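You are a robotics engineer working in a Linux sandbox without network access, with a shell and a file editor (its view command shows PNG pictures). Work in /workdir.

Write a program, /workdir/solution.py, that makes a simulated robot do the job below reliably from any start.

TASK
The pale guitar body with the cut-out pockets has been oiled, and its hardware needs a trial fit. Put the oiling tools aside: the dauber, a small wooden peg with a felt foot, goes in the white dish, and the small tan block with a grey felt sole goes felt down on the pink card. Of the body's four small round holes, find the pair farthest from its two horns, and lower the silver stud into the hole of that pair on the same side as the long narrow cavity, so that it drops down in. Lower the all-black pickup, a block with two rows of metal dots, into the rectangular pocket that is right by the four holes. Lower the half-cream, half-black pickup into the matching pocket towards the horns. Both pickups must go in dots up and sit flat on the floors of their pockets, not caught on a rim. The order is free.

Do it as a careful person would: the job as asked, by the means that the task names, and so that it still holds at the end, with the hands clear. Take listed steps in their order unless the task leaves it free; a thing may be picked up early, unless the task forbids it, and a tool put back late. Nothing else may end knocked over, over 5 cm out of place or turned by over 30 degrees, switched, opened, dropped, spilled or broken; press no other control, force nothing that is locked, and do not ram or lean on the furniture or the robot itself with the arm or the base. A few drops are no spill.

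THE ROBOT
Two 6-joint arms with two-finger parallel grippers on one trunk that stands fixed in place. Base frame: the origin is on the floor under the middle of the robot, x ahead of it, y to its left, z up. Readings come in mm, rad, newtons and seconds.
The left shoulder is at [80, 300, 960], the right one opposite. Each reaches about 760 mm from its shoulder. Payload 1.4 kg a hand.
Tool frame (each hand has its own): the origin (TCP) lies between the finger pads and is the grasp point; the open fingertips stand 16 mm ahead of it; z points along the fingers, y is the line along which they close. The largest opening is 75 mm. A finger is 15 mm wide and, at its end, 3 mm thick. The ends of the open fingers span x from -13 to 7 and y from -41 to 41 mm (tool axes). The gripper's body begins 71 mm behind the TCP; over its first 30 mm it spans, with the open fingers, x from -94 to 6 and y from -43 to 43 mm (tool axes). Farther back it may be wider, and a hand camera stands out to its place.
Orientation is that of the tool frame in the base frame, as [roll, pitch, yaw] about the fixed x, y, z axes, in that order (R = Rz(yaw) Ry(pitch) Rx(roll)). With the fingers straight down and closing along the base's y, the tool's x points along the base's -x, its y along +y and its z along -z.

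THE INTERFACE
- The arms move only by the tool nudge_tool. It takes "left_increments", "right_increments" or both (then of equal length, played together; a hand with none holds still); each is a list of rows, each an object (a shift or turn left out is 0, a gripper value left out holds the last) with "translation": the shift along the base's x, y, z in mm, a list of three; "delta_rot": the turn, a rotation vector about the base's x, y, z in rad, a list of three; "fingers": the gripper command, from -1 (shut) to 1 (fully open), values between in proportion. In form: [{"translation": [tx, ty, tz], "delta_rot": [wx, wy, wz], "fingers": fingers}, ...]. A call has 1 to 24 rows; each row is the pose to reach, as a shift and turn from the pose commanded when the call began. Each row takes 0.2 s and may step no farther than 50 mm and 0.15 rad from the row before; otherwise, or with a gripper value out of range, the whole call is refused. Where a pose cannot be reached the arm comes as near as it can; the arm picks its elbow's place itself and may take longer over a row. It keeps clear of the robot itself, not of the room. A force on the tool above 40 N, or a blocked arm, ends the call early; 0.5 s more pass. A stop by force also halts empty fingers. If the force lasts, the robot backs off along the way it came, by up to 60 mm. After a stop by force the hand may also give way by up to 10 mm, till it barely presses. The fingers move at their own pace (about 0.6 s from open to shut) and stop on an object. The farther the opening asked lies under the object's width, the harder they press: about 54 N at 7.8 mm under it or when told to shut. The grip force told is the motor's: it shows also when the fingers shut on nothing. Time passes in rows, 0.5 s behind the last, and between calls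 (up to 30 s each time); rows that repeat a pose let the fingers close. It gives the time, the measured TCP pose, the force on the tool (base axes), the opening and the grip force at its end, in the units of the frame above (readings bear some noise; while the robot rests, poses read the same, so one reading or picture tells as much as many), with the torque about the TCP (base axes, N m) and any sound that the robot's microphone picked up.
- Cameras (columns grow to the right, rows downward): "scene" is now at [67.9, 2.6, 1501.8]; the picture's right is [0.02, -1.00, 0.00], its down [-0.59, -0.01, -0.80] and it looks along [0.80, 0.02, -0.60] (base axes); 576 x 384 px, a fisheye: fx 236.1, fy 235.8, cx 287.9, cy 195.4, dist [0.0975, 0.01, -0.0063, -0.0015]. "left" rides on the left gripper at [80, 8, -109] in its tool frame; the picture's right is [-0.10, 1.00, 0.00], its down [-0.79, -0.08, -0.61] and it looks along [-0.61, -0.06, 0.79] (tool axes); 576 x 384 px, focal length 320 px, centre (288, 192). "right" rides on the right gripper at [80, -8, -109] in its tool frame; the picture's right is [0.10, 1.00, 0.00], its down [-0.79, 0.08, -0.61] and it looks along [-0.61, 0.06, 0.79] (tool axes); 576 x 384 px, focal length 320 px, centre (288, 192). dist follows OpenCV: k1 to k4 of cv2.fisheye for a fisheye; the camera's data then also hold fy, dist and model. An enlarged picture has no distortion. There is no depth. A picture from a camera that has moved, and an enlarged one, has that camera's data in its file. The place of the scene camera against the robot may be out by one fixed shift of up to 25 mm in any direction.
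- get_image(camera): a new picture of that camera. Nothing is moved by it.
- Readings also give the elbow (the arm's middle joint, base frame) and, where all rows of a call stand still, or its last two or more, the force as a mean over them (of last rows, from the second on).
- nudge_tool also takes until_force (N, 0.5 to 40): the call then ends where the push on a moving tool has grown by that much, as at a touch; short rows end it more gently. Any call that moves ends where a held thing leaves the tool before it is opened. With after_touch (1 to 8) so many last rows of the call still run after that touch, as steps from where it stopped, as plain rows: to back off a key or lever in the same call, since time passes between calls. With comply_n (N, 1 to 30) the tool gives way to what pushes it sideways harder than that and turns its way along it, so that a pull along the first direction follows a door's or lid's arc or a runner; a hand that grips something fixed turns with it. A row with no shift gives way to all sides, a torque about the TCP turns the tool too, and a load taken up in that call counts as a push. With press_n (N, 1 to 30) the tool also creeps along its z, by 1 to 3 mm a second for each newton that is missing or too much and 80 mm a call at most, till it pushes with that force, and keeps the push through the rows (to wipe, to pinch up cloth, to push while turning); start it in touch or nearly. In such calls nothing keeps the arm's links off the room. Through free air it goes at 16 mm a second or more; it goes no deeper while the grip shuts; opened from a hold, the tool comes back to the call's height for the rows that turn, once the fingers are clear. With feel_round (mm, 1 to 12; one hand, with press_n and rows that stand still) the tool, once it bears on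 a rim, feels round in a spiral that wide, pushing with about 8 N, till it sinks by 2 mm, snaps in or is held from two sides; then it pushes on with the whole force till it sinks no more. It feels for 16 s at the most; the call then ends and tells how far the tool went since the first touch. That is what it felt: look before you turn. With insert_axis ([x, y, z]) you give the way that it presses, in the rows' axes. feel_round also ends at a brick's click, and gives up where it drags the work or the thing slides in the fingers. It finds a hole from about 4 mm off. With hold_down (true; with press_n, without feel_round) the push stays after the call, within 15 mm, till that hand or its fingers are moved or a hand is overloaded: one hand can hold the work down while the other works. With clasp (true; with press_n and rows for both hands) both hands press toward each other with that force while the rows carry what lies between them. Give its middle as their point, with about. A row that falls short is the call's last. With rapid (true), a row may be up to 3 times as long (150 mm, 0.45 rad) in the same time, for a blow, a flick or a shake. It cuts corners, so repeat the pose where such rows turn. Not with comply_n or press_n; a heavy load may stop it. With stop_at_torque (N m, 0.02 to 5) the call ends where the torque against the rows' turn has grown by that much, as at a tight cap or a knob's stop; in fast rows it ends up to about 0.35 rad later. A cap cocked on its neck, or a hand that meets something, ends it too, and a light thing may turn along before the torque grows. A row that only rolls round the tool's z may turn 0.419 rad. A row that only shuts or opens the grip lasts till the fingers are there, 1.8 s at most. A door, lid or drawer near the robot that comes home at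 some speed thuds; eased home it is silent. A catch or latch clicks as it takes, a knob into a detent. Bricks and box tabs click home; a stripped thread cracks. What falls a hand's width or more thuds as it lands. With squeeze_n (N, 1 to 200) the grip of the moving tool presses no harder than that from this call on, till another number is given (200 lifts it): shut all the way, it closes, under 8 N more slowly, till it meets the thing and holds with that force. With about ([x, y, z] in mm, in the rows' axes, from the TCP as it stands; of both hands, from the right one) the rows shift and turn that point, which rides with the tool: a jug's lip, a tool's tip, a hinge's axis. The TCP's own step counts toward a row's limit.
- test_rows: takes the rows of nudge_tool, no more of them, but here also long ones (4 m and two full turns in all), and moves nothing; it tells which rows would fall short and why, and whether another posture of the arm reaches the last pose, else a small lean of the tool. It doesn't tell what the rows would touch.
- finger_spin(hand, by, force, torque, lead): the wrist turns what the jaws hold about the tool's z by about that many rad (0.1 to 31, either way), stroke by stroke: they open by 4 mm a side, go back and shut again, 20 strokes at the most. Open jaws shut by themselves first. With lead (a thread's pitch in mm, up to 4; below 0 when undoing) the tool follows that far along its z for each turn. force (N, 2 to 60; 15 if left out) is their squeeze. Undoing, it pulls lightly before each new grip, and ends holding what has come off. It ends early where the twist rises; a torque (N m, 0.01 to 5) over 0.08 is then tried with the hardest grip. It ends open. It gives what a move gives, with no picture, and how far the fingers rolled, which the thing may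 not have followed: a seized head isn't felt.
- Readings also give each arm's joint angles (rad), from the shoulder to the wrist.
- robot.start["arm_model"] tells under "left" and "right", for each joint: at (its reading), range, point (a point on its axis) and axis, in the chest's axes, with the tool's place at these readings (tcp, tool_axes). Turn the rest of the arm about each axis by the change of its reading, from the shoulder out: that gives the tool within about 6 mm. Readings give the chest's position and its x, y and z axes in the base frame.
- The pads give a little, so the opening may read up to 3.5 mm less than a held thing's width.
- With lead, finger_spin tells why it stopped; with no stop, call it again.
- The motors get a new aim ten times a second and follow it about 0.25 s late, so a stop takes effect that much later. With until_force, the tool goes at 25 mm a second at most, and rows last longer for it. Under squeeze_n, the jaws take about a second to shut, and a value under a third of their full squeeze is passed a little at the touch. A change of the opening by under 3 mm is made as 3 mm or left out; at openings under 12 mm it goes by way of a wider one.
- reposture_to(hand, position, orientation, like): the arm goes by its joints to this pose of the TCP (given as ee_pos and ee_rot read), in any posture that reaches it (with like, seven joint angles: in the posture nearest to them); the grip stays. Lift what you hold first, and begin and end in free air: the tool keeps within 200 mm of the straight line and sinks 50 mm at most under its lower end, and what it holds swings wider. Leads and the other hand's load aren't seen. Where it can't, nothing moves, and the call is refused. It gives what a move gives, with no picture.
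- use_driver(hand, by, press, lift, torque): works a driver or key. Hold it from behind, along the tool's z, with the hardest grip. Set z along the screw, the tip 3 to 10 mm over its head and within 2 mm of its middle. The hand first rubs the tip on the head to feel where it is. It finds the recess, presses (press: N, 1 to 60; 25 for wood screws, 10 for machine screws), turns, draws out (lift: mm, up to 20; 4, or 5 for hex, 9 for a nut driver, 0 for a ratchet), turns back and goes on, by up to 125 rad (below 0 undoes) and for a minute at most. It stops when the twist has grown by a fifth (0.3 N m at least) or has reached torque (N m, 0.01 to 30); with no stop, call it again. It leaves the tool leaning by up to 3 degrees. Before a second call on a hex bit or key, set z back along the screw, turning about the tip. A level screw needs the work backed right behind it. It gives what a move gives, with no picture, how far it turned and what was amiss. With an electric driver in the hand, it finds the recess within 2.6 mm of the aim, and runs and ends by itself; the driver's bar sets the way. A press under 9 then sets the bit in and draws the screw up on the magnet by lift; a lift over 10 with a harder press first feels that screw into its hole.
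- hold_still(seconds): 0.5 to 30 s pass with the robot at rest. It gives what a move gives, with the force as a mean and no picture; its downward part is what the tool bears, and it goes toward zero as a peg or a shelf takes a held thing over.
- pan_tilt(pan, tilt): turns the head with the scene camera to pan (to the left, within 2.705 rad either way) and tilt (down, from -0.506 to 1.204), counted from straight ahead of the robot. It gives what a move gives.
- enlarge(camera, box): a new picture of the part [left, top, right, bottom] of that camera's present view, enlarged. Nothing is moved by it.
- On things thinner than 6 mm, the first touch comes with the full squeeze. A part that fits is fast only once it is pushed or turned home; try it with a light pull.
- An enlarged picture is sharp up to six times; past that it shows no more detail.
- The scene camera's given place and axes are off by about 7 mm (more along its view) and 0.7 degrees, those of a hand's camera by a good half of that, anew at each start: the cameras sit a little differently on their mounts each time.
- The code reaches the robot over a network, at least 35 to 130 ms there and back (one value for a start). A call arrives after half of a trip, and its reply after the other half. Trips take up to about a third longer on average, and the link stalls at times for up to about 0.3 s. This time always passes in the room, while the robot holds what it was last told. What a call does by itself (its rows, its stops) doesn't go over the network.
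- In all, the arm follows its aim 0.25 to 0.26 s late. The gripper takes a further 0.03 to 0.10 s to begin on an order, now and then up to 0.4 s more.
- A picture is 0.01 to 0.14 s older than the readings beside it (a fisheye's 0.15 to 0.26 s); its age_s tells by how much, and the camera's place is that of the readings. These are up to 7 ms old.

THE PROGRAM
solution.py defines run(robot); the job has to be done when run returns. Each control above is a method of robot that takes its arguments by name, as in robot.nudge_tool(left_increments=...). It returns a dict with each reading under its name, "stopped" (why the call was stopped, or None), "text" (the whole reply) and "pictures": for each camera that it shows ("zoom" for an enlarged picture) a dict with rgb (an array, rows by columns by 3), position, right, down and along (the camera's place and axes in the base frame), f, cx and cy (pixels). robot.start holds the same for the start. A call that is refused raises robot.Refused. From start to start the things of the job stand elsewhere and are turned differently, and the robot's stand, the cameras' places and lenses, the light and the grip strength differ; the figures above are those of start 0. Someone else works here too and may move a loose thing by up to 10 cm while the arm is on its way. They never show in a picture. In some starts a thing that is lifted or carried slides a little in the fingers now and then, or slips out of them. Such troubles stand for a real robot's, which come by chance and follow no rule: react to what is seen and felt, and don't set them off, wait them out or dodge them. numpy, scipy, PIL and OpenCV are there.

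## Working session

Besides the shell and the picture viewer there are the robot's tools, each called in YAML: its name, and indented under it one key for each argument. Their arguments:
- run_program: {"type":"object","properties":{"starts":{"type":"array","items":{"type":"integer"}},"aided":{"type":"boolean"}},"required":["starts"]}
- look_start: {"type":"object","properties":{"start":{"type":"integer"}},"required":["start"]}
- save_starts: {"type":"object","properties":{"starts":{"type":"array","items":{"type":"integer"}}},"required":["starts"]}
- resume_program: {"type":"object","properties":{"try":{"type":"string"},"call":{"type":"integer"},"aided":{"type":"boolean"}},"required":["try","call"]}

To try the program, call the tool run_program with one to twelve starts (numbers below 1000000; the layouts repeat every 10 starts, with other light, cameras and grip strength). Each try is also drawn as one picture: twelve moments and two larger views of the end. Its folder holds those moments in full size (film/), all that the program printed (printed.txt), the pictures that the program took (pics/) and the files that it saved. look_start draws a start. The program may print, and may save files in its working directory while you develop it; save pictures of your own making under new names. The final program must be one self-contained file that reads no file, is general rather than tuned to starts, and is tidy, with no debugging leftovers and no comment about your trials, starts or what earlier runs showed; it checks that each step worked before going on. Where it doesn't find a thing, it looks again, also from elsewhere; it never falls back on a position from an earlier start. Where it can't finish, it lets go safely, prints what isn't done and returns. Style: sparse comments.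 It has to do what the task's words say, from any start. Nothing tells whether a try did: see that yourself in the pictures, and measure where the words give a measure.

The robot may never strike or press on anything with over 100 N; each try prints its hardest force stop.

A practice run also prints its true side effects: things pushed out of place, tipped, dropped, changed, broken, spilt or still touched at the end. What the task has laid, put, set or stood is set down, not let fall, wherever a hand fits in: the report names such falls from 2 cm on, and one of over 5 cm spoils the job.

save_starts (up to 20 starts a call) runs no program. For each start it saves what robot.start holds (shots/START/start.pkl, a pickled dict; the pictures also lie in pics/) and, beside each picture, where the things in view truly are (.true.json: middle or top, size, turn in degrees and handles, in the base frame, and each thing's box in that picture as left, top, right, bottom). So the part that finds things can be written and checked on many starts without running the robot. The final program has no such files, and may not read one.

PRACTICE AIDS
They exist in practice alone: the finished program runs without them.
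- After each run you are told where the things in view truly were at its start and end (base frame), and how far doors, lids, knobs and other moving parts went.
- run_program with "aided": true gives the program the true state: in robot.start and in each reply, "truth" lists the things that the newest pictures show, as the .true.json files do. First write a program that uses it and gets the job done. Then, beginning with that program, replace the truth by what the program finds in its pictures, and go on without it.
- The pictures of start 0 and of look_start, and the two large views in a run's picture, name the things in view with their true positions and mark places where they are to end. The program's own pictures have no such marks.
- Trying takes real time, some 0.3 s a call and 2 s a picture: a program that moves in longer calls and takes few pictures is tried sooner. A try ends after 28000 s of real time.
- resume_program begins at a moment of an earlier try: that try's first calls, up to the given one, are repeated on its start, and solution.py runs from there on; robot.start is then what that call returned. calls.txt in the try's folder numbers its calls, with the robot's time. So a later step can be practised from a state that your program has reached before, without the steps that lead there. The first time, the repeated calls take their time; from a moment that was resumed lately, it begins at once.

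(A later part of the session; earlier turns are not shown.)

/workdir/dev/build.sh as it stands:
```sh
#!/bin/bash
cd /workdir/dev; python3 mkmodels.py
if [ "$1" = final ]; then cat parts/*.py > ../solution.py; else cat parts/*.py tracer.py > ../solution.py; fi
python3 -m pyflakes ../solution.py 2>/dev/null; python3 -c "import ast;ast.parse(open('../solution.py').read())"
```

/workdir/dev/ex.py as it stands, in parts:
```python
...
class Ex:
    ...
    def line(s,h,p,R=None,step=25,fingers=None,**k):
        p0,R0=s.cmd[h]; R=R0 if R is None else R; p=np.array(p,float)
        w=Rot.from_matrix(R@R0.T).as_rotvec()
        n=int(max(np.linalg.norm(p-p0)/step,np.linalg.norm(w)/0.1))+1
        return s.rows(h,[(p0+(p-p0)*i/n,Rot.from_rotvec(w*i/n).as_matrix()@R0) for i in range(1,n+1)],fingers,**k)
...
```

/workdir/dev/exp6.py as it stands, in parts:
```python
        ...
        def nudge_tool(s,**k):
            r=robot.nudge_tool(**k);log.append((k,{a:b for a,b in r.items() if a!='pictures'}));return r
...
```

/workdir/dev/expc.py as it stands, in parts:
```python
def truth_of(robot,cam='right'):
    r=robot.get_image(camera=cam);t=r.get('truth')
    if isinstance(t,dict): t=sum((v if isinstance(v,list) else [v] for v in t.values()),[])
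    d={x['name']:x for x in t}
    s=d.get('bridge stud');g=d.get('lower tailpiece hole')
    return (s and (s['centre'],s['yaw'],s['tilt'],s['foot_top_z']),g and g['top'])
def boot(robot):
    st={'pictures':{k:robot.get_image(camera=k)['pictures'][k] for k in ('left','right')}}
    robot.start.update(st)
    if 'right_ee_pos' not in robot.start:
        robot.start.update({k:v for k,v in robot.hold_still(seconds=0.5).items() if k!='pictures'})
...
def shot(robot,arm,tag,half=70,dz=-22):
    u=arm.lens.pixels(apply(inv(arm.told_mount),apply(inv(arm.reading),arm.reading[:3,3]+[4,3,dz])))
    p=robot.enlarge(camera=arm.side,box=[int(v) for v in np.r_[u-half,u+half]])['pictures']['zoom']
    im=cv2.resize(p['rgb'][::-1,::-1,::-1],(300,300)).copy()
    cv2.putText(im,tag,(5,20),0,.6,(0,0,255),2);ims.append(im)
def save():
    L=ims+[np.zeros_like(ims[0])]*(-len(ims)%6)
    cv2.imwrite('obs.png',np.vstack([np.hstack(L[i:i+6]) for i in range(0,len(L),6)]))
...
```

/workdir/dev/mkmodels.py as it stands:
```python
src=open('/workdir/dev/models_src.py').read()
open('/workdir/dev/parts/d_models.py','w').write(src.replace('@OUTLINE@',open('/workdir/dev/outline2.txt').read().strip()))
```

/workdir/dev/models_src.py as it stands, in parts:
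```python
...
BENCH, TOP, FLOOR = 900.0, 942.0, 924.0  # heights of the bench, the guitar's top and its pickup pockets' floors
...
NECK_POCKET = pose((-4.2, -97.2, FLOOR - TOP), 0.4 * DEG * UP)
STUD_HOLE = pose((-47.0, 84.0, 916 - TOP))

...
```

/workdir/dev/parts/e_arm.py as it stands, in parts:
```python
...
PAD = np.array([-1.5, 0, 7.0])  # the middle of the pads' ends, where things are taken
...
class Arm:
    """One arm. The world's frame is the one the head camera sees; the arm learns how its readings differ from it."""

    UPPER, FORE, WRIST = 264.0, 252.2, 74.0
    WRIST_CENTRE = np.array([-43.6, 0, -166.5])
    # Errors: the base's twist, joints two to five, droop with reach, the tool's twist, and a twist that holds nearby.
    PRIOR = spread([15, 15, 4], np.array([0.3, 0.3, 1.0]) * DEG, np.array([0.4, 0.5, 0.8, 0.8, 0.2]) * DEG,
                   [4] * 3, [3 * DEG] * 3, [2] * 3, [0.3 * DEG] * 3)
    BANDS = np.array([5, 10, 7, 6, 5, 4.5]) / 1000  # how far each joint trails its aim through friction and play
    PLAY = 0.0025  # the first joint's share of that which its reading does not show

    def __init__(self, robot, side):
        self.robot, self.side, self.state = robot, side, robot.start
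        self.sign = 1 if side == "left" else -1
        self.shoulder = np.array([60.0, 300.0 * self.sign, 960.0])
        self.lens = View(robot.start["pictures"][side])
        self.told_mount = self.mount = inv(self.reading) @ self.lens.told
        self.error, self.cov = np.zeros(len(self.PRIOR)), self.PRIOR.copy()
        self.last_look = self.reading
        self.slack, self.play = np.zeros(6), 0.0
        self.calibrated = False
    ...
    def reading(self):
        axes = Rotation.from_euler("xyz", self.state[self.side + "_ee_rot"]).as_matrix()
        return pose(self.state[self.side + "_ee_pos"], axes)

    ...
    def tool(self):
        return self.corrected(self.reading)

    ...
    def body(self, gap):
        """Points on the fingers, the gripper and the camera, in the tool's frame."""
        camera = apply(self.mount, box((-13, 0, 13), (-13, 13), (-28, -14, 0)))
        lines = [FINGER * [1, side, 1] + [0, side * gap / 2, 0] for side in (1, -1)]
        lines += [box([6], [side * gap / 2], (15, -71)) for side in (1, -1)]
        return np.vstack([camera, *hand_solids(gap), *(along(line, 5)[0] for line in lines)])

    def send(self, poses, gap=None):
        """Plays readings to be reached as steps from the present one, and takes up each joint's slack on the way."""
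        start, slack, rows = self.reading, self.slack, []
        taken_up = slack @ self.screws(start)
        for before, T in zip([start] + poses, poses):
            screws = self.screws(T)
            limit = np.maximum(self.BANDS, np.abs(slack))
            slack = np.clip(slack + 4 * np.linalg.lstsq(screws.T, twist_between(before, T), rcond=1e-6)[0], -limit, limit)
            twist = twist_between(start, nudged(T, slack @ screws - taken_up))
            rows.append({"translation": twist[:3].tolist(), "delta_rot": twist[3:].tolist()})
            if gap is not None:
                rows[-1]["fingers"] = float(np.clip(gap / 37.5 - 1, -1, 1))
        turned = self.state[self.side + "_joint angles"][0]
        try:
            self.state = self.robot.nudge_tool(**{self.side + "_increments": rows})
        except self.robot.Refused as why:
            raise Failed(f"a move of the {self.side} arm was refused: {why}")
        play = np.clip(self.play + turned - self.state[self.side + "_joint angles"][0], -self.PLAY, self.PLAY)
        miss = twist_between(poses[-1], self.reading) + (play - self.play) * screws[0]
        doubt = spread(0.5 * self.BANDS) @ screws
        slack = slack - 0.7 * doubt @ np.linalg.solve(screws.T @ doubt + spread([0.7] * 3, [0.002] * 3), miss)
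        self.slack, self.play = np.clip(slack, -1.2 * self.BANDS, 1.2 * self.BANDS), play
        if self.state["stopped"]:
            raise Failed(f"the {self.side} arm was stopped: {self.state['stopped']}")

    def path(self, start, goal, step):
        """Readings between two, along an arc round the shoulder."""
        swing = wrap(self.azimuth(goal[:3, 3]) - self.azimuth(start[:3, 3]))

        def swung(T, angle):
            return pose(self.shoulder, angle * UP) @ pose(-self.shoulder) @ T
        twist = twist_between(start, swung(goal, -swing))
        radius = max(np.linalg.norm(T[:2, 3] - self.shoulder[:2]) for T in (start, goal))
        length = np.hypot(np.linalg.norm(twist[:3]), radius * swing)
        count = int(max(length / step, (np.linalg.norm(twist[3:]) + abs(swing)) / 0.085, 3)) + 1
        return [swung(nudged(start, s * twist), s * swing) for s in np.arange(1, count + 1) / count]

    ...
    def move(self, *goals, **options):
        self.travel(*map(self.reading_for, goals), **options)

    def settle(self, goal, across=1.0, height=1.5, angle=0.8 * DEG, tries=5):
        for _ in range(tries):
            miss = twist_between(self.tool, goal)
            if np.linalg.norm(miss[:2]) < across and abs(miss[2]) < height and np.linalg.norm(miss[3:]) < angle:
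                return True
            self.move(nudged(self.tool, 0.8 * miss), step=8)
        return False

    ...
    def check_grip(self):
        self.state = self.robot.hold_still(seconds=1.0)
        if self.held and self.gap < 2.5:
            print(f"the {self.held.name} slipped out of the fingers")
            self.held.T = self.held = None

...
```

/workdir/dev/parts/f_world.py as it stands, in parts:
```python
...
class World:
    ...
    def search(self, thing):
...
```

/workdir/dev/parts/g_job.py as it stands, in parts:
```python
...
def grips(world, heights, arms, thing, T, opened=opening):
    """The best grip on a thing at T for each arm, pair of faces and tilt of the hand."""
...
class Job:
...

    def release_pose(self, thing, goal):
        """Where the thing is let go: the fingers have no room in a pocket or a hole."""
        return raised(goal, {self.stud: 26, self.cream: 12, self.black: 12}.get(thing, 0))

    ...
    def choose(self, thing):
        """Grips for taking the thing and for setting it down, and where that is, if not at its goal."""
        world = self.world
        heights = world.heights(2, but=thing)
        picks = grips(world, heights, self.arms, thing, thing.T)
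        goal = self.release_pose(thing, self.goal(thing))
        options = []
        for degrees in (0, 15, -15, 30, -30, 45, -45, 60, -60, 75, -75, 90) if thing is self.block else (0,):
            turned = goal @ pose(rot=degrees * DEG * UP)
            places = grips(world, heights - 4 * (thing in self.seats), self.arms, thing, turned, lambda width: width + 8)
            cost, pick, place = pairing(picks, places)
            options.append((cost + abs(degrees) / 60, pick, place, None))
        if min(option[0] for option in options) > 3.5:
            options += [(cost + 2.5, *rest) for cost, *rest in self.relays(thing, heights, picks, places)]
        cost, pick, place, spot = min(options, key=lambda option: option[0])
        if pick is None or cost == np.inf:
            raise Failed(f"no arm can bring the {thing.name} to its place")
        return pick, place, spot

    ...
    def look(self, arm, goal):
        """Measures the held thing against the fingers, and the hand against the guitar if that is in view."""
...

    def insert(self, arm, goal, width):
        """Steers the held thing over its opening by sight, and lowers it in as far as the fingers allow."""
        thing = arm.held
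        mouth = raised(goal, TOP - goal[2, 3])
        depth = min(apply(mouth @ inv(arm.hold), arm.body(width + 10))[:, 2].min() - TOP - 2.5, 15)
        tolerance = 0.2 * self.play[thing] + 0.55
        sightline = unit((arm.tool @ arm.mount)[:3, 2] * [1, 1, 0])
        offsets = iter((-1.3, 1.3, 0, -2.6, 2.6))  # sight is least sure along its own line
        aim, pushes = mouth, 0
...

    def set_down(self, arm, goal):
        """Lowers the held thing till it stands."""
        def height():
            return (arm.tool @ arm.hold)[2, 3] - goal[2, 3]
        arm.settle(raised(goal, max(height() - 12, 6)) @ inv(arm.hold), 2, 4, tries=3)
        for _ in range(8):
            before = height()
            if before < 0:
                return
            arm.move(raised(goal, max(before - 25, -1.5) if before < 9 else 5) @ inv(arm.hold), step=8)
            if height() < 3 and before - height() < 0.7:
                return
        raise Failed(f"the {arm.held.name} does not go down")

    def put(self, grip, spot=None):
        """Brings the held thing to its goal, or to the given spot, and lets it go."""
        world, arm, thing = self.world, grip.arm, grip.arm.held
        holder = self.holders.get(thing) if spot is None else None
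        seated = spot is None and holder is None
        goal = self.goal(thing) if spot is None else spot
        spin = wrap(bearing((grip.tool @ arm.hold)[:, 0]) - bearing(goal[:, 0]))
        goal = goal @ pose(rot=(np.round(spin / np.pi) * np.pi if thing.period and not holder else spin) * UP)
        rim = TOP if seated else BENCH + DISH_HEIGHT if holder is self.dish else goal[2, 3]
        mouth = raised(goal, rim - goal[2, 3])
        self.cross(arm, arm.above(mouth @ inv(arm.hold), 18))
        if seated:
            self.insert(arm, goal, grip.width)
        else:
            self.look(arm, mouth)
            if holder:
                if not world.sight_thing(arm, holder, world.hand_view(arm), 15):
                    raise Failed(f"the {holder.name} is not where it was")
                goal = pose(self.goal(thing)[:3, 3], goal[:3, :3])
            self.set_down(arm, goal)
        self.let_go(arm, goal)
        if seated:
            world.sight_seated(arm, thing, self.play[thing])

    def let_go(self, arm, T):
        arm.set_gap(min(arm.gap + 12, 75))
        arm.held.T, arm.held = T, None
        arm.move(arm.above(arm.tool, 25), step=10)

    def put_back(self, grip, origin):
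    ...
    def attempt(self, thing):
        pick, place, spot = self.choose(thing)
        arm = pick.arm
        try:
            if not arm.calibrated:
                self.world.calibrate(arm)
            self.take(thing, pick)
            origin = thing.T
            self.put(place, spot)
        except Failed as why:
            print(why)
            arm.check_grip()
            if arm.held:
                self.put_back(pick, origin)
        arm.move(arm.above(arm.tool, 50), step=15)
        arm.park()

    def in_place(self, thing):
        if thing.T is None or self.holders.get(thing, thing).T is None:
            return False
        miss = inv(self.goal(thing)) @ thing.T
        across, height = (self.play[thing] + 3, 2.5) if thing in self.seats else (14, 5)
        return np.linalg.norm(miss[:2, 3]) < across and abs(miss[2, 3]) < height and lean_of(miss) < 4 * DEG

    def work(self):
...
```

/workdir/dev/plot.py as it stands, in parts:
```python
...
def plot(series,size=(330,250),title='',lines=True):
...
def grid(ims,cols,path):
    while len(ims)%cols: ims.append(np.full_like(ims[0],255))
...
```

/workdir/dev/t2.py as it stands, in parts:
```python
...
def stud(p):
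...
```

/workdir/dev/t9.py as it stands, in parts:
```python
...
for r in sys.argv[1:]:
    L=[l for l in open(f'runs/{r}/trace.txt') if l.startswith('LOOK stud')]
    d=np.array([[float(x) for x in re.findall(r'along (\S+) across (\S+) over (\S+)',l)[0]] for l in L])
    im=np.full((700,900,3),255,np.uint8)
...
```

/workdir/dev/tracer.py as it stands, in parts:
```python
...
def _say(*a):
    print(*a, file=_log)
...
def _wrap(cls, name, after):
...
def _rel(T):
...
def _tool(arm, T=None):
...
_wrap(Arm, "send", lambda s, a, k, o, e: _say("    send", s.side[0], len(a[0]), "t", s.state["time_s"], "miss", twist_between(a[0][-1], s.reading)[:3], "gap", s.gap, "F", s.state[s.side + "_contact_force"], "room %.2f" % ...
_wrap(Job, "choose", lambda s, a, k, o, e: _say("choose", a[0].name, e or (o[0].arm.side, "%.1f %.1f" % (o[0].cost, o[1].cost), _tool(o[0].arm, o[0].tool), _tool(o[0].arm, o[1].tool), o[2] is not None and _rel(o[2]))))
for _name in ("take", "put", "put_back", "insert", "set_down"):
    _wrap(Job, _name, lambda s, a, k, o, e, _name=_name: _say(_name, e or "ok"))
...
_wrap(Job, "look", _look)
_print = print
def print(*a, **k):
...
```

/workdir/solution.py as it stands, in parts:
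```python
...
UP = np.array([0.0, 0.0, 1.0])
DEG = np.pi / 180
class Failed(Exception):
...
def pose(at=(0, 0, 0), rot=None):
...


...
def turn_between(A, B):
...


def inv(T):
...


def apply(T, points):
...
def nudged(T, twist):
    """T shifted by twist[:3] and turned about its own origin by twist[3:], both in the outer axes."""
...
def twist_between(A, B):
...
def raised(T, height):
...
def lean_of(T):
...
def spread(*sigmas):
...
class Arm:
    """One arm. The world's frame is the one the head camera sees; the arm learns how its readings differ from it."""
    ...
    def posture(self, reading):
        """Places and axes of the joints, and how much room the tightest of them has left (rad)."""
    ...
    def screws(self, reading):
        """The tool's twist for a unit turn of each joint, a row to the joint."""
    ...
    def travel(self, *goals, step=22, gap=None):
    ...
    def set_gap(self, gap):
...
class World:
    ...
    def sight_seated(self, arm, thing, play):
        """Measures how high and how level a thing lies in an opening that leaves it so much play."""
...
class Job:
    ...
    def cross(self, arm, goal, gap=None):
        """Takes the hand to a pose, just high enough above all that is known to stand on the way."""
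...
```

resume_program:
  try: "023_start21"
  call: 51
  aided: true

```text
start 21: the program ran to its end; ended at 76 s after 32 calls; force stops 0; side effects: guitar body is still touched; stud is still touched; picture: runs/030_start21/film.png
truly, at the start (base frame, mm): lower tailpiece hole top [522.0, 28.0, 916.0], turned -15.0 degrees; felt oil dauber middle [564.0, -163.0, 943.0], turned -90.0 degrees; felt waxing block middle [530.0, 140.0, 958.0], turned -90.0 degrees; build card middle [460.0, 447.0, 901.0], turned 138.0 degrees; black pickup middle [567.0, 328.0, 910.0], turned -121.0 degrees; bridge pickup pocket top [563.0, -55.0, 924.0], turned -90.0 degrees; cream striped pickup middle [460.0, -270.0, 910.0], turned -90.0 degrees; neck pickup pocket top [564.0, -153.0, 924.0], turned -90.0 degrees; tool drawer middle [600.0, 370.0, 740.0], slid to 0.0 (shut 0.0, open 360.0); hardware drawer middle [600.0, -410.0, 740.0], slid to 0.0 (shut 0.0, open 360.0); guitar body middle [569.0, -56.0, 921.0], turned -90.0 degrees; drilled stud holder middle [705.0, -400.0, 911.0], turned -108.0 degrees; clamp drawer middle [600.0, -20.0, 740.0], slid to 0.0 (shut 0.0, open 360.0)
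truly, at the end (base frame, mm): bridge stud middle [522.0, 28.0, 939.0], turned -63.0 degrees; lower tailpiece hole top [522.0, 28.0, 916.0], turned -15.0 degrees; felt waxing block middle [530.0, 140.0, 958.0], turned -90.0 degrees; build card middle [460.0, 447.0, 901.0], turned 138.0 degrees; black pickup middle [567.0, 328.0, 910.0], turned -121.0 degrees; bridge pickup pocket top [563.0, -55.0, 924.0], turned -90.0 degrees; cream striped pickup middle [460.0, -270.0, 910.0], turned -90.0 degrees; guitar body middle [569.0, -56.0, 921.0], turned -90.0 degrees; clamp drawer middle [600.0, -20.0, 740.0], slid to 0.0 (shut 0.0, open 360.0); wax tin lid middle [792.0, -92.0, 920.0], turned -62.0 degrees; black pickup bobbin middle [880.0, 130.0, 906.0], turned -55.0 degrees; rough heel block middle [887.0, -72.0, 917.0], turned 70.0 degrees; rough maple caul middle [867.0, -180.0, 911.0], turned 115.0 degrees; winder switch middle [924.0, -12.0, 930.0], turned to -14.0 degrees (shut -14.0, open 14.0); sanding block middle [808.0, -267.0, 915.0], turned -10.0 degrees; counter zero key middle [930.0, 21.0, 928.0], slid to -0.0 (shut 0.0, open 2.0)
truly, parts that move: tool drawer slides from 0 (shut) to 360 (open) mm: 0 at the start, 0 to 0 on the way, 0 at the end; hardware drawer slides from 0 (shut) to 360 (open) mm: 0 at the start, 0 to 0 on the way, 0 at the end; clamp drawer slides from 0 (shut) to 360 (open) mm: 0 at the start, 0 to 0 on the way, 0 at the end; winder switch turns from -14 (shut) to 14 (open) degrees: -14 at the start, -14 to -14 on the way, -14 at the end; counter zero key slides from 0 (shut) to 2 (open) mm: -0 at the start, -0 to -0 on the way, -0 at the end
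3 depth 1.3 [-0.1 -0.  -2.3] [-0.   0.1 -0. ] [-1.6 -1.3  3.4] (([523.0, 28.0, 959.0], -62.0, 2, [940.0, 977.0]), [522.0, 28.0, 916.0]) 
6 depth 3.3 [-0.9  0.4 -5.1] [0.1 0.4 0.1] [ 0.4 -0.9  7.1] (([523.0, 28.0, 957.0], -62.0, 2, [939.0, 976.0]), [522.0, 28.0, 916.0]) 
6 depth 5.3 [-0.7  0.4 -6.8] [0.1 0.4 0. ] [ 0.2 -0.6  6.8] (([523.0, 28.0, 955.0], -62.0, 2, [936.0, 973.0]), [522.0, 28.0, 916.0]) 
9 depth 8.3 [ -1.4   0.7 -11.5] [0.2 0.7 0. ] [ 1.5 -0.3  9.2] (([523.0, 28.0, 952.0], -62.0, 2, [933.0, 970.0]), [522.0, 28.0, 916.0]) 
9 depth 10.3 [ -1.4   0.9 -12.8] [0.2 0.7 0. ] [ 0.6 -0.   9.3] (([523.0, 28.0, 950.0], -62.0, 2, [932.0, 969.0]), [522.0, 28.0, 916.0]) 
12 depth 13.3 [ -3.4   2.2 -18.1] [0.3 1.2 0.2] [ 0.2 -1.  11.9] (([522.0, 28.0, 947.0], -63.0, 2, [928.0, 965.0]), [522.0, 28.0, 916.0]) 
12 depth 21.3 [ -4.5   1.8 -25.9] [0.2 2.1 0.1] [ 0.4  0.6 14.2] (([522.0, 28.0, 939.0], -63.0, 0, [921.0, 957.0]), [522.0, 28.0, 916.0]) 
15 depth 21.3 [ -4.7   1.9 -27.9] [0.4 1.4 0.3] [-2.4 -1.1 16.9] (([522.0, 28.0, 939.0], -63.0, 0, [921.0, 957.0]), [522.0, 28.0, 916.0]) 
15 depth 21.3 [ -4.7   1.9 -27.8] [0.4 1.4 0.3] [-1.9 -0.3 16.3] (([522.0, 28.0, 939.0], -63.0, 0, [921.0, 957.0]), [522.0, 28.0, 916.0]) 
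18 depth 21.3 [ -1.1   0.3 -21.2] [0.1 0.5 0. ] [1.5 0.6 4.4] (([522.0, 28.0, 939.0], -63.0, 0, [921.0, 957.0]), [522.0, 28.0, 916.0]) stopped in row 5 (right hand): the arm was blocked (hand on something outside); the commanded pose is now the measured one
```

```bash
cd /workdir/dev; tail -12 ../runs/030_start21/calls.txt; cat > exp14.py <<'EOF'
def run(robot):
    boot(robot);Rr=Arm(robot,'right')
    print(truth_of(robot));shot(robot,Rr,'start')
    for g in (20,30):
        Rr.state=robot.nudge_tool(right_increments=[{'fingers':g/37.5-1}]*3)
        print(g,truth_of(robot));shot(robot,Rr,str(g))
    Rr.state=robot.nudge_tool(right_increments=[{'translation':[0,0,k*6]} for k in (1,2,3)])
    print(truth_of(robot));shot(robot,Rr,'up')
    save()
EOF
./build.sh final; cat expc.py exp14.py >> ../solution.py
```

```text
72 70.2 s nudge_tool
73 70.3 s get_image
74 70.3 s enlarge
75 71.9 s nudge_tool
76 71.9 s get_image
77 72.0 s enlarge
78 73.5 s nudge_tool
79 73.6 s get_image
80 73.7 s enlarge
81 75.7 s nudge_tool
82 75.8 s get_image
83 75.8 s enlarge
```

resume_program:
  try: "030_start21"
  call: 81
  aided: true

```text
start 21: the program ran to its end; ended at 80 s after 13 calls; force stops 0; side effects: none; picture: runs/031_start21/film.png
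truly, at the start (base frame, mm): lower tailpiece hole top [522.0, 28.0, 916.0], turned -15.0 degrees; felt oil dauber middle [564.0, -163.0, 943.0], turned -90.0 degrees; felt waxing block middle [530.0, 140.0, 958.0], turned -90.0 degrees; build card middle [460.0, 447.0, 901.0], turned 138.0 degrees; black pickup middle [567.0, 328.0, 910.0], turned -121.0 degrees; bridge pickup pocket top [563.0, -55.0, 924.0], turned -90.0 degrees; cream striped pickup middle [460.0, -270.0, 910.0], turned -90.0 degrees; neck pickup pocket top [564.0, -153.0, 924.0], turned -90.0 degrees; tool drawer middle [600.0, 370.0, 740.0], slid to 0.0 (shut 0.0, open 360.0); hardware drawer middle [600.0, -410.0, 740.0], slid to 0.0 (shut 0.0, open 360.0); guitar body middle [569.0, -56.0, 921.0], turned -90.0 degrees; drilled stud holder middle [705.0, -400.0, 911.0], turned -108.0 degrees; clamp drawer middle [600.0, -20.0, 740.0], slid to 0.0 (shut 0.0, open 360.0)
truly, at the end (base frame, mm): bridge stud middle [522.0, 28.0, 939.0], turned -62.0 degrees; lower tailpiece hole top [522.0, 28.0, 916.0], turned -15.0 degrees; felt waxing block middle [530.0, 140.0, 958.0], turned -90.0 degrees; build card middle [460.0, 447.0, 901.0], turned 138.0 degrees; black pickup middle [567.0, 328.0, 910.0], turned -121.0 degrees; bridge pickup pocket top [563.0, -55.0, 924.0], turned -90.0 degrees; cream striped pickup middle [460.0, -270.0, 910.0], turned -90.0 degrees; guitar body middle [569.0, -56.0, 921.0], turned -90.0 degrees; clamp drawer middle [600.0, -20.0, 740.0], slid to 0.0 (shut 0.0, open 360.0); wax tin lid middle [792.0, -92.0, 920.0], turned -62.0 degrees; black pickup bobbin middle [880.0, 130.0, 906.0], turned -55.0 degrees; rough heel block middle [887.0, -72.0, 917.0],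 turned 70.0 degrees; rough maple caul middle [867.0, -180.0, 911.0], turned 115.0 degrees; winder switch middle [924.0, -12.0, 930.0], turned to -14.0 degrees (shut -14.0, open 14.0); sanding block middle [808.0, -267.0, 915.0], turned -10.0 degrees; counter zero key middle [930.0, 21.0, 928.0], slid to -0.0 (shut 0.0, open 2.0)
truly, parts that move: tool drawer slides from 0 (shut) to 360 (open) mm: 0 at the start, 0 to 0 on the way, 0 at the end; hardware drawer slides from 0 (shut) to 360 (open) mm: 0 at the start, 0 to 0 on the way, 0 at the end; clamp drawer slides from 0 (shut) to 360 (open) mm: 0 at the start, 0 to 0 on the way, 0 at the end; winder switch turns from -14 (shut) to 14 (open) degrees: -14 at the start, -14 to -14 on the way, -14 at the end; counter zero key slides from 0 (shut) to 2 (open) mm: -0 at the start, -0 to -0 on the way, -0 at the end
(([522.0, 28.0, 939.0], -63.0, 0, [921.0, 957.0]), [522.0, 28.0, 916.0])
20 (([522.0, 28.0, 939.0], -63.0, 0, [921.0, 957.0]), [522.0, 28.0, 916.0])
30 (([522.0, 28.0, 939.0], -63.0, 0, [921.0, 957.0]), [522.0, 28.0, 916.0])
(([522.0, 28.0, 939.0], -62.0, 0, [921.0, 957.0]), [522.0, 28.0, 916.0])
```

```bash
cd /workdir/dev; tail -5 ../runs/031_start21/calls.txt; cat > exp15.py <<'EOF'
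def run(robot):
    boot(robot);Rr=Arm(robot,'right')
    G=Rr.reading
    Rr.set_gap(22)
    Rr.travel(raised(G,16),step=8)
    for k in range(4): Rr.travel(nudged(Rr.reading,.8*twist_between(Rr.reading,raised(G,7.5))),step=8)
    print(twist_between(G,Rr.reading));shot(robot,Rr,'before')
    Rr.set_gap(0);print(Rr.gap);shot(robot,Rr,'grip')
    T0=Rr.reading;tip=T0[:3,3]+[4,3,-20];own=apply(inv(T0),tip)
    out=np.array([np.cos(35*DEG),np.sin(35*DEG),0]);side=np.cross(UP,out);B=np.array([out,side,UP])
    cmd=[T0];KP=np.array([80,80,80,10,10,10.])
    def to(Bp):
        d=twist_between(cmd[0],Bp);cmd[0]=Bp;n=int(max(3,np.linalg.norm(d[:3])/10,np.linalg.norm(d[3:])/.04))
        Rr.state=robot.nudge_tool(right_increments=[{'translation':(d[:3]*min(k,n)/n).tolist(),'delta_rot':(d[3:]*min(k,n)/n).tolist()} for k in range(1,n+3)])
    def loaded(T,f,at):
        S=Rr.screws(T);dq=S@np.r_[f,np.cross(at-T[:3,3],f)]/1000/KP
        for (p,a),q in list(zip(Rr.posture(T)[0],dq))[::-1]: T=pose(p,q*a)@pose(-p)@T
        return T
    depth=21.3
    for F in (2,4,6,8,10,12,14,16,6,0,-1):
        if F<0:
            Rr.state=robot.nudge_tool(right_increments=[{'fingers':20/37.5-1}]*3)
        else: to(loaded(raised(T0,21.3-depth),np.array([0,0,-F]),tip))
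        t=truth_of(robot);depth=942-(t[0][0][2]-18.3)
        print(F,'depth',round(depth,1),B@(apply(Rr.reading,own)-tip),B@turn_between(T0,Rr.reading)/DEG,B@Rr.state['right_contact_force'],t,Rr.state['stopped'] or '')
        shot(robot,Rr,str(F))
        if Rr.state['stopped']: break
    save()
EOF
./build.sh final; cat expc.py exp15.py >> ../solution.py
```

```text
90 78.7 s get_image
91 78.8 s enlarge
92 80.0 s nudge_tool
93 80.0 s get_image
94 80.1 s enlarge
```

resume_program:
  try: "030_start21"
  call: 81
  aided: true

```text
start 21: the program ran to its end; ended at 99 s after 35 calls; force stops 0; side effects: stud is still touched; picture: runs/032_start21/film.png
truly, at the start (base frame, mm): lower tailpiece hole top [522.0, 28.0, 916.0], turned -15.0 degrees; felt oil dauber middle [564.0, -163.0, 943.0], turned -90.0 degrees; felt waxing block middle [530.0, 140.0, 958.0], turned -90.0 degrees; build card middle [460.0, 447.0, 901.0], turned 138.0 degrees; black pickup middle [567.0, 328.0, 910.0], turned -121.0 degrees; bridge pickup pocket top [563.0, -55.0, 924.0], turned -90.0 degrees; cream striped pickup middle [460.0, -270.0, 910.0], turned -90.0 degrees; neck pickup pocket top [564.0, -153.0, 924.0], turned -90.0 degrees; tool drawer middle [600.0, 370.0, 740.0], slid to 0.0 (shut 0.0, open 360.0); hardware drawer middle [600.0, -410.0, 740.0], slid to 0.0 (shut 0.0, open 360.0); guitar body middle [569.0, -56.0, 921.0], turned -90.0 degrees; drilled stud holder middle [705.0, -400.0, 911.0], turned -108.0 degrees; clamp drawer middle [600.0, -20.0, 740.0], slid to 0.0 (shut 0.0, open 360.0)
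truly, at the end (base frame, mm): bridge stud middle [522.0, 28.0, 934.0], turned -64.0 degrees; lower tailpiece hole top [522.0, 28.0, 916.0], turned -15.0 degrees; felt waxing block middle [530.0, 140.0, 958.0], turned -90.0 degrees; build card middle [460.0, 447.0, 901.0], turned 138.0 degrees; black pickup middle [567.0, 328.0, 910.0], turned -121.0 degrees; bridge pickup pocket top [563.0, -55.0, 924.0], turned -90.0 degrees; cream striped pickup middle [460.0, -270.0, 910.0], turned -90.0 degrees; guitar body middle [569.0, -56.0, 921.0], turned -90.0 degrees; clamp drawer middle [600.0, -20.0, 740.0], slid to 0.0 (shut 0.0, open 360.0); wax tin lid middle [792.0, -92.0, 920.0], turned -62.0 degrees; black pickup bobbin middle [880.0, 130.0, 906.0], turned -55.0 degrees; rough heel block middle [887.0, -72.0, 917.0], turned 70.0 degrees; rough maple caul middle [867.0, -180.0, 911.0], turned 115.0 degrees; winder switch middle [924.0, -12.0, 930.0], turned to -14.0 degrees (shut -14.0, open 14.0); sanding block middle [808.0, -267.0, 915.0], turned -10.0 degrees; counter zero key middle [930.0, 21.0, 928.0], slid to -0.0 (shut 0.0, open 2.0)
truly, parts that move: tool drawer slides from 0 (shut) to 360 (open) mm: 0 at the start, 0 to 0 on the way, 0 at the end; hardware drawer slides from 0 (shut) to 360 (open) mm: 0 at the start, 0 to 0 on the way, 0 at the end; clamp drawer slides from 0 (shut) to 360 (open) mm: 0 at the start, 0 to 0 on the way, 0 at the end; winder switch turns from -14 (shut) to 14 (open) degrees: -14 at the start, -14 to -14 on the way, -14 at the end; counter zero key slides from 0 (shut) to 2 (open) mm: -0 at the start, -0 to -0 on the way, -0 at the end
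[-0.6  1.6  6.3  0.  -0.   0. ]
11.3
2 depth 21.3 [-0.3  0.3 -1. ] [-0.1 -0.1 -0.2] [ 1.8 -0.   1.1] (([522.0, 28.0, 939.0], -63.0, 0, [921.0, 957.0]), [522.0, 28.0, 916.0]) 
4 depth 21.3 [-0.6  0.7 -1.8] [ 0.1  0.  -0.1] [-2.  -1.4  1.8] (([522.0, 28.0, 939.0], -63.0, 0, [920.0, 957.0]), [522.0, 28.0, 916.0]) 
6 depth 22.3 [-1.   0.7 -3.1] [ 0.2  0.1 -0.1] [-2.1 -0.2  2.8] (([522.0, 28.0, 938.0], -63.0, 0, [920.0, 957.0]), [522.0, 28.0, 916.0]) 
8 depth 22.3 [-1.2  1.4 -4.5] [ 0.2  0.2 -0. ] [ 1.4 -0.6  7.3] (([522.0, 28.0, 938.0], -63.0, 0, [919.0, 956.0]), [522.0, 28.0, 916.0]) 
10 depth 24.3 [-1.9  1.7 -6.8] [ 0.3  0.5 -0.1] [1.5 0.3 7. ] (([522.0, 28.0, 936.0], -63.0, 0, [918.0, 954.0]), [522.0, 28.0, 916.0]) 
12 depth 26.3 [ -3.    1.8 -10.1] [ 0.4  0.8 -0. ] [ 1.  -0.2 11.2] (([522.0, 28.0, 934.0], -63.0, 0, [916.0, 952.0]), [522.0, 28.0, 916.0]) 
14 depth 26.3 [ -2.9   2.1 -11.1] [0.4 0.8 0.1] [ 1.9 -0.9 13.4] (([522.0, 28.0, 934.0], -64.0, 0, [916.0, 952.0]), [522.0, 28.0, 916.0]) 
16 depth 26.3 [ 0.2 -0.4 -5.5] [ 0.  -0.3 -0.3] [-0.  -0.6  2. ] (([522.0, 28.0, 934.0], -64.0, 0, [916.0, 952.0]), [522.0, 28.0, 916.0]) stopped in row 5 (right hand): the arm was blocked; the commanded pose is now the measured one
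```

```bash
cd /workdir; cat > dev/t10.py <<'EOF'
import sys,re,numpy as np
import matplotlib;matplotlib.use('Agg');import matplotlib.pyplot as plt
fig,ax=plt.subplots(1,len(sys.argv)-1,figsize=(6*(len(sys.argv)-1),6),squeeze=False)
for a,run in zip(ax[0],sys.argv[1:]):
    L=[[float(x) for x in re.search(r'along (\S+) across (\S+) over (\S+)',l).groups()] for l in open(f'runs/{run}/trace.txt') if l.startswith('LOOK stud')]
    L=np.array(L)
    for i in range(3,len(L)-1):
        if L[i+1,2]-L[i,2]>3 and L[i,2]<1.5 and L[i-1,2]<2.5:
            p=L[i-2:i+1];a.plot(p[:,1],p[:,0],'-',c='0.7',lw=.6);a.plot(p[0,1],p[0,0],'k.',ms=3)
            s=a.scatter(p[2,1],p[2,0],c=[p[2,2]],vmin=-1.2,vmax=.8,cmap='jet',zorder=3)
    a.set_aspect('equal');a.set_xlim(3,-3);a.set_ylim(-4,6);a.grid();a.set_title(run)
plt.colorbar(s);plt.tight_layout();plt.savefig('m.png',dpi=75)
EOF
python3 dev/t10.py 022_start21 022_start23 023_start21 023_start23
```

```text
Traceback (most recent call last):
  File "/workdir/dev/t10.py", line 2, in <module>
    import matplotlib;matplotlib.use('Agg');import matplotlib.pyplot as plt
    ^^^^^^^^^^^^^^^^^
ModuleNotFoundError: No module named 'matplotlib'
```

View /workdir/m.png

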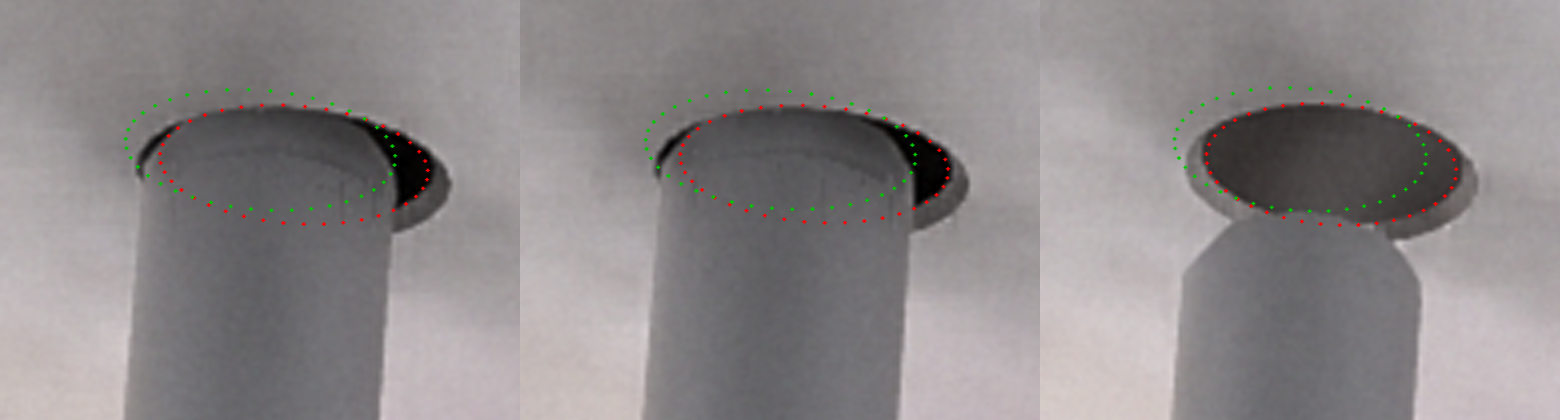

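```bash
cd /workdir; cat > dev/t10.py <<'EOF'
import sys,re,numpy as np,cv2
ims=[]
for run in sys.argv[1:]:
    im=np.full((600,420,3),255,np.uint8);P=lambda p:(int(210-60*p[1]),int(360-60*p[0]))
    for k in range(-6,7):
        c=(0,0,0) if k==0 else (225,225,225)
        cv2.line(im,P((k,-4)),P((k,4)),c);cv2.line(im,P((-7,k)),P((7,k)),c)
    L=np.array([[float(x) for x in re.search(r'along (\S+) across (\S+) over (\S+)',l).groups()] for l in open(f'runs/{run}/trace.txt') if l.startswith('LOOK stud')])
    for i in range(3,len(L)-1):
        if L[i+1,2]-L[i,2]>3 and L[i,2]<1.5 and L[i-1,2]<2.5:
            p=L[i-2:i+1]
            col=[int(v) for v in cv2.applyColorMap(np.uint8([[np.clip((p[2,2]+1.2)/2*255,0,255)]]),cv2.COLORMAP_JET)[0,0]]
            cv2.polylines(im,[np.array([P(q) for q in p])],False,col,1,cv2.LINE_AA);cv2.circle(im,P(p[0]),2,(0,0,0),-1);cv2.circle(im,P(p[2]),4,col,-1)
    cv2.putText(im,run,(5,20),0,.6,(0,0,0),1);ims.append(im)
cv2.imwrite('m.png',np.hstack(ims))
EOF
python3 dev/t10.py 022_start21 022_start23 023_start21 023_start23
```

```text
(no output)
```

View /workdir/m.png

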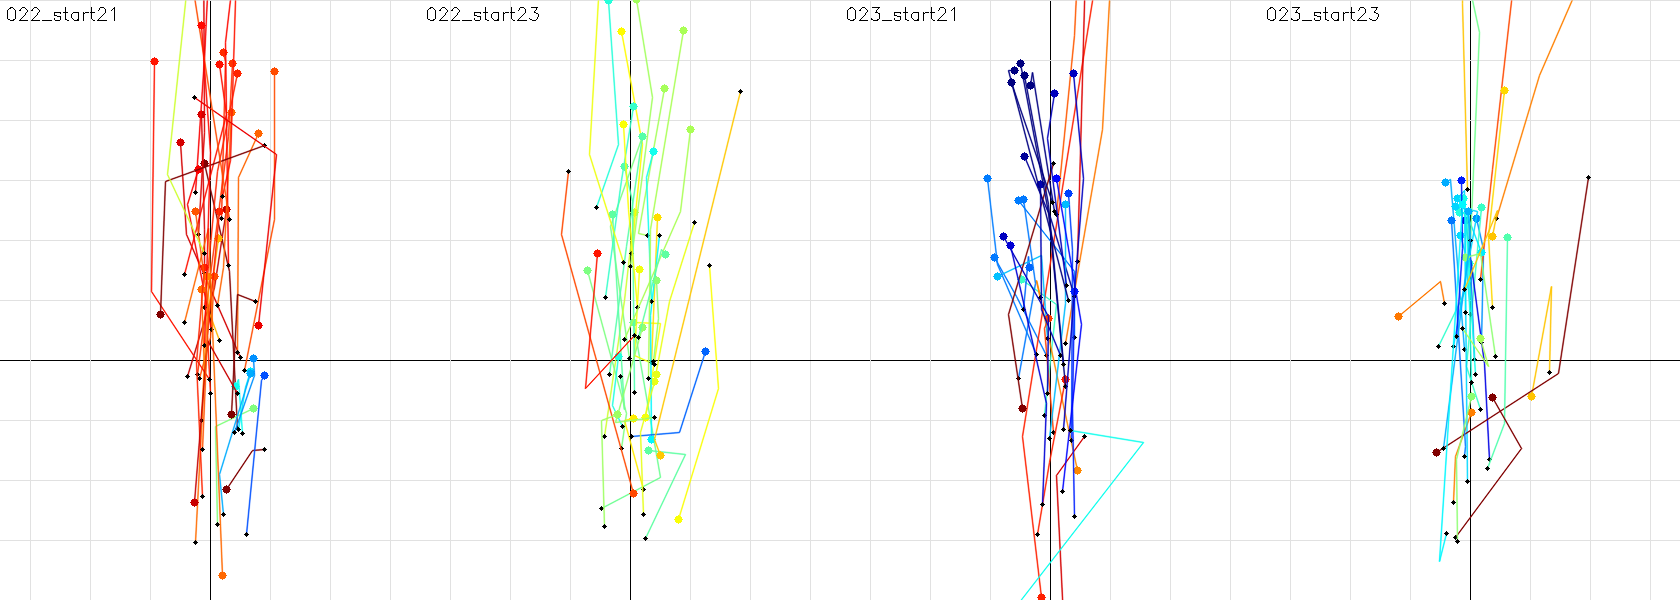

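```bash
cd /workdir/dev; cp -r parts parts_old_2; python3 - <<'EOF'
import re
p='parts/e_arm.py';s=open(p).read()
s=s.replace('''    PLAY = 0.0025  # the first joint's share of that which its reading does not show
''','''    PLAY = 0.0025  # the first joint's share of that which its reading does not show
    STIFFNESS = np.array([80, 80, 80, 10, 10, 10]) * 1000.0  # of the joints' drives, N mm per rad
    FLEX = 0.45  # mm per N by which the readings sink under a push while the tool stands still
''')
old=s[s.index("    def send(self"):s.index("    def path(self")]
new='''    def command(self, twists, gap=None):
        rows = [{"translation": twist[:3].tolist(), "delta_rot": twist[3:].tolist()} for twist in twists]
        if gap is not None:
            rows = [dict(row, fingers=float(np.clip(gap / 37.5 - 1, -1, 1))) for row in rows]
        try:
            self.state = self.robot.nudge_tool(**{self.side + "_increments": rows})
        except self.robot.Refused as why:
            raise Failed(f"a move of the {self.side} arm was refused: {why}")

    def send(self, poses, gap=None):
        """Plays readings to be reached as steps from the present one, and takes up each joint's slack on the way."""
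        start, slack, twists = self.reading, self.slack, []
        taken_up = slack @ self.screws(start)
        for before, T in zip([start] + poses, poses):
            screws = self.screws(T)
            limit = np.maximum(self.BANDS, np.abs(slack))
            slack = np.clip(slack + 4 * np.linalg.lstsq(screws.T, twist_between(before, T), rcond=1e-6)[0], -limit, limit)
            twists.append(twist_between(start, nudged(T, slack @ screws - taken_up)))
        turned = self.state[self.side + "_joint angles"][0]
        self.command(twists, gap)
        play = np.clip(self.play + turned - self.state[self.side + "_joint angles"][0], -self.PLAY, self.PLAY)
        miss = twist_between(poses[-1], self.reading) + (play - self.play) * screws[0]
        doubt = spread(0.5 * self.BANDS) @ screws
        slack = slack - 0.7 * doubt @ np.linalg.solve(screws.T @ doubt + spread([0.7] * 3, [0.002] * 3), miss)
        self.slack, self.play = np.clip(slack, -1.2 * self.BANDS, 1.2 * self.BANDS), play
        if self.state["stopped"]:
            raise Failed(f"the {self.side} arm was stopped: {self.state['stopped']}")

    def loaded(self, reading, force):
        """The aim at which the soft joints push straight down with this force while the tool stays at the reading."""
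        aim, pads = reading, apply(reading, PAD)
        for (point, axis), stiffness in zip(self.posture(reading)[0][::-1], self.STIFFNESS[::-1]):
            aim = pose(point, axis * (axis @ np.cross(pads - point, -force * UP)) / stiffness) @ pose(-point) @ aim
        return aim

    def press(self, force, sink):
        """Pushes straight down on what may give way by about that far, and eases off again where it got to."""
        start = self.reading
        aims = [self.loaded(raised(start, -s * sink), s * force) for s in np.minimum(np.arange(1, 12) / 8, 1)]
        self.command([twist_between(start, aim) for aim in aims])
        if not self.state["stopped"]:  # a stop takes the push off by itself
            rest = raised(start, min(self.reading[2, 3] - start[2, 3] + self.FLEX * force, 0))
            self.command([twist_between(aims[-1], self.loaded(rest, s * force)) for s in np.linspace(1, 0, 7)[1:]])

'''
s=s.replace(old,new);open(p,'w').write(s)

p='parts/g_job.py';s=open(p).read()
old=s[s.index("    def insert(self"):s.index("    def set_down(self")]
new='''    def sunk(self, arm, mouth):
        """Looks how far the held thing's foot is below the guitar's top."""
        if not self.look(arm, mouth):
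            raise Failed("the guitar body is not where it was")
        return TOP - arm.held.T[2, 3]

    def hover(self, arm, aim, lengthwise, sideways):
        """Steers the held thing by sight till it hangs level just over the aim, within these tolerances."""
        for _ in range(10):
            self.sunk(arm, aim)
            miss = twist_between(arm.held.T, aim)
            aside = miss[:3] @ arm.tool[:3, 1]
            skew = np.linalg.norm(miss[3:]) > 1.2 * DEG
            if miss[2] > -5 and np.linalg.norm(miss[:2]) < lengthwise and abs(aside) < sideways and not skew:
                return True
            step = 0.8 * np.r_[miss[:2], max(miss[2] + 3, -8), miss[3:] * skew]
            arm.move(nudged(arm.held.T, step) @ inv(arm.hold))
        return False

    def lift_clear(self, arm):
        arm.settle(raised(arm.tool, TOP + 8 - arm.held.T[2, 3]), 6, 3, 5 * DEG)

    def insert_pickup(self, arm, mouth, width):
        """Lowers the pickup into its pocket as far as the fingers allow."""
        thing = arm.held
        depth = min(apply(mouth @ inv(arm.hold), arm.body(width + 10))[:, 2].min() - TOP - 2.5, 15)
        ahead = np.cross(arm.tool[:3, 1], UP)
        for offset in (0, -1.3, 1.3, 0, -2.6, 2.6):  # sight is least sure along its own line
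            if not self.hover(arm, pose(offset * ahead) @ mouth, 1.15, 1.15):
                continue
            sunk, inside = TOP - thing.T[2, 3], False
            for push in range(4):
                arm.move(raised(arm.tool, -min((depth if inside else 4.5) - sunk, 9)))
                sunk = self.sunk(arm, mouth)
                inside = sunk > 2.5 and lean_of(thing.T) < 4 * DEG
                if inside and (sunk > depth - 2 or push > 1 and sunk > 4):
                    return
                if not inside and (push or sunk > 2.5):
                    break
            self.lift_clear(arm)
        raise Failed(f"the {thing.name} does not go into its pocket")

    def start_stud(self, arm, mouth):
        """Slides the stud's tip lightly onto the snug hole, and pushes it in far enough to stand by itself."""
        left = arm.tool[:3, 1]
        ahead = np.cross(left, UP)
        bias = np.zeros(3)
        for aside in (0, 0, 0.5, -0.5, 0, 0.5, -0.5, 1, -1):
            self.hover(arm, pose(bias - 2 * ahead + aside * left) @ mouth, 1.0, 0.3)
            touching = raised(arm.tool, TOP + bias[2] - 3 - self.stud.T[2, 3])
            arm.move(touching, pose(4 * ahead) @ touching)
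            arm.press(8, 3)
            sunk = self.sunk(arm, mouth)
            if 1.8 < sunk < 5:
                arm.press(11, 4)
                sunk = self.sunk(arm, mouth)
            if sunk > 4 and lean_of(self.stud.T) < 7 * DEG:
                return
            # The tip stands on the wood, so any height seen for it is an error along the line of sight.
            sight = self.stud.T[:3, 3] - (arm.tool @ arm.mount)[:3, 3]
            bias = sight * np.clip(-sunk / sight[2], -0.025, 0.025)
            self.lift_clear(arm)
        raise Failed("the stud does not go into its hole")

    def press_home(self, arm):
        goal = self.goal(self.stud)
        height = self.stud.T[2, 3] - goal[2, 3]
        for force in (10, 12, 12, 13, 13, 14):
            arm.press(force, min(height, 6))
            before, height = height, TOP - goal[2, 3] - self.sunk(arm, arm.held.T)
            if height < 0.7 or height < 2.5 and before - height < 0.4:
                break
        self.let_go(arm, self.stud.T)
        self.world.sight_seated(arm, self.stud, self.play[self.stud])

'''
s=s.replace(old,new)
s=s.replace('''        if seated:
            self.insert(arm, goal, grip.width)
        else:
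''','''        if seated and thing is self.stud:
            self.start_stud(arm, mouth)
            goal = thing.T
        elif seated:
            self.insert_pickup(arm, mouth, grip.width)
        else:
''')
s=s.replace('''        if seated:
            world.sight_seated(arm, thing, self.play[thing])
''','''        if seated and thing is not self.stud:
            world.sight_seated(arm, thing, self.play[thing])
''')
s=s.replace('''        picks = grips(world, heights, self.arms, thing, thing.T)
''','''        if self.started(thing):  # taken by the rim of its head, it can go all the way with the fingers clear of the wood
            picks = grips(world, heights, self.arms, thing, raised(thing.T, 5.5))
            if not picks:
                raise Failed("no arm can push the stud down")
            return min(picks.values(), key=lambda grip: grip.cost), None, None
        picks = grips(world, heights, self.arms, thing, thing.T)
''')
s=s.replace('''    def release_pose(self''','''    def started(self, thing):
        """Whether this is the stud, and it sticks in its hole."""
        if thing is not self.stud or thing.T is None:
            return False
        return thing.T[2, 3] < TOP - 3 and np.linalg.norm((thing.T - self.goal(thing))[:2, 3]) < 8

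    def release_pose(self''')
s=s.replace('''            origin = thing.T
            self.put(place, spot)
        except Failed as why:
            print(why)
            arm.check_grip()
            if arm.held:
                self.put_back(pick, origin)
''','''            origin = thing.T
            if place:
                self.put(place, spot)
            else:
                self.press_home(arm)
        except Failed as why:
            print(why)
            arm.check_grip()
            if arm.held and self.started(thing):
                self.let_go(arm, thing.T)
            elif arm.held:
                self.put_back(pick, origin)
''')
open(p,'w').write(s)
s=open('models_src.py').read().replace("STUD_HOLE = pose((-47.0, 84.0,","STUD_HOLE = pose((-47.3, 84.4,");open('models_src.py','w').write(s)
s=open('tracer.py').read()
s=s.replace('("take", "put", "put_back", "insert", "set_down")','("take", "put", "put_back", "insert_pickup", "start_stud", "press_home", "set_down")')
s=s.replace('''_tool(o[0].arm, o[1].tool), o[2] is not None and _rel(o[2]))))''','''o[1] and _tool(o[0].arm, o[1].tool), o[2] is not None and _rel(o[2]))))''').replace('''"%.1f %.1f" % (o[0].cost, o[1].cost)''','''"%.1f %.1f" % (o[0].cost, o[1].cost if o[1] else 0)''')
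s=s.replace('''_print = print''','''_wrap(Arm, "press", lambda s, a, k, o, e: _say("PRESS", a, "F", s.state[s.side + "_contact_force"], s.state["stopped"] or "", e or ""))
_wrap(Job, "hover", lambda s, a, k, o, e: _say("HOVER", o, e or ""))
def _truth(s, a, k, o, e):
    r = s.robot.get_image(camera=a[0].side) if "truth" in s.robot.start else {}
    t = r.get("truth")
    if t:
        if isinstance(t, dict): t = sum((v if isinstance(v, list) else [v] for v in t.values()), [])
        _say("TRUE", [(x["name"], x.get("centre") or x.get("top"), x.get("tilt")) for x in t if x["name"] in ("bridge stud", "lower tailpiece hole")])
_wrap(Job, "sunk", _truth)
_print = print''')
open('tracer.py','w').write(s)
EOF
cat > exp7.py <<'EOF'
def run(robot):
    job=Job(robot);job.order=[job.stud]
    job.work();print(job.in_place(job.stud))
EOF
./build.sh; cat exp7.py >> ../solution.py
```

```text
(no output)
```

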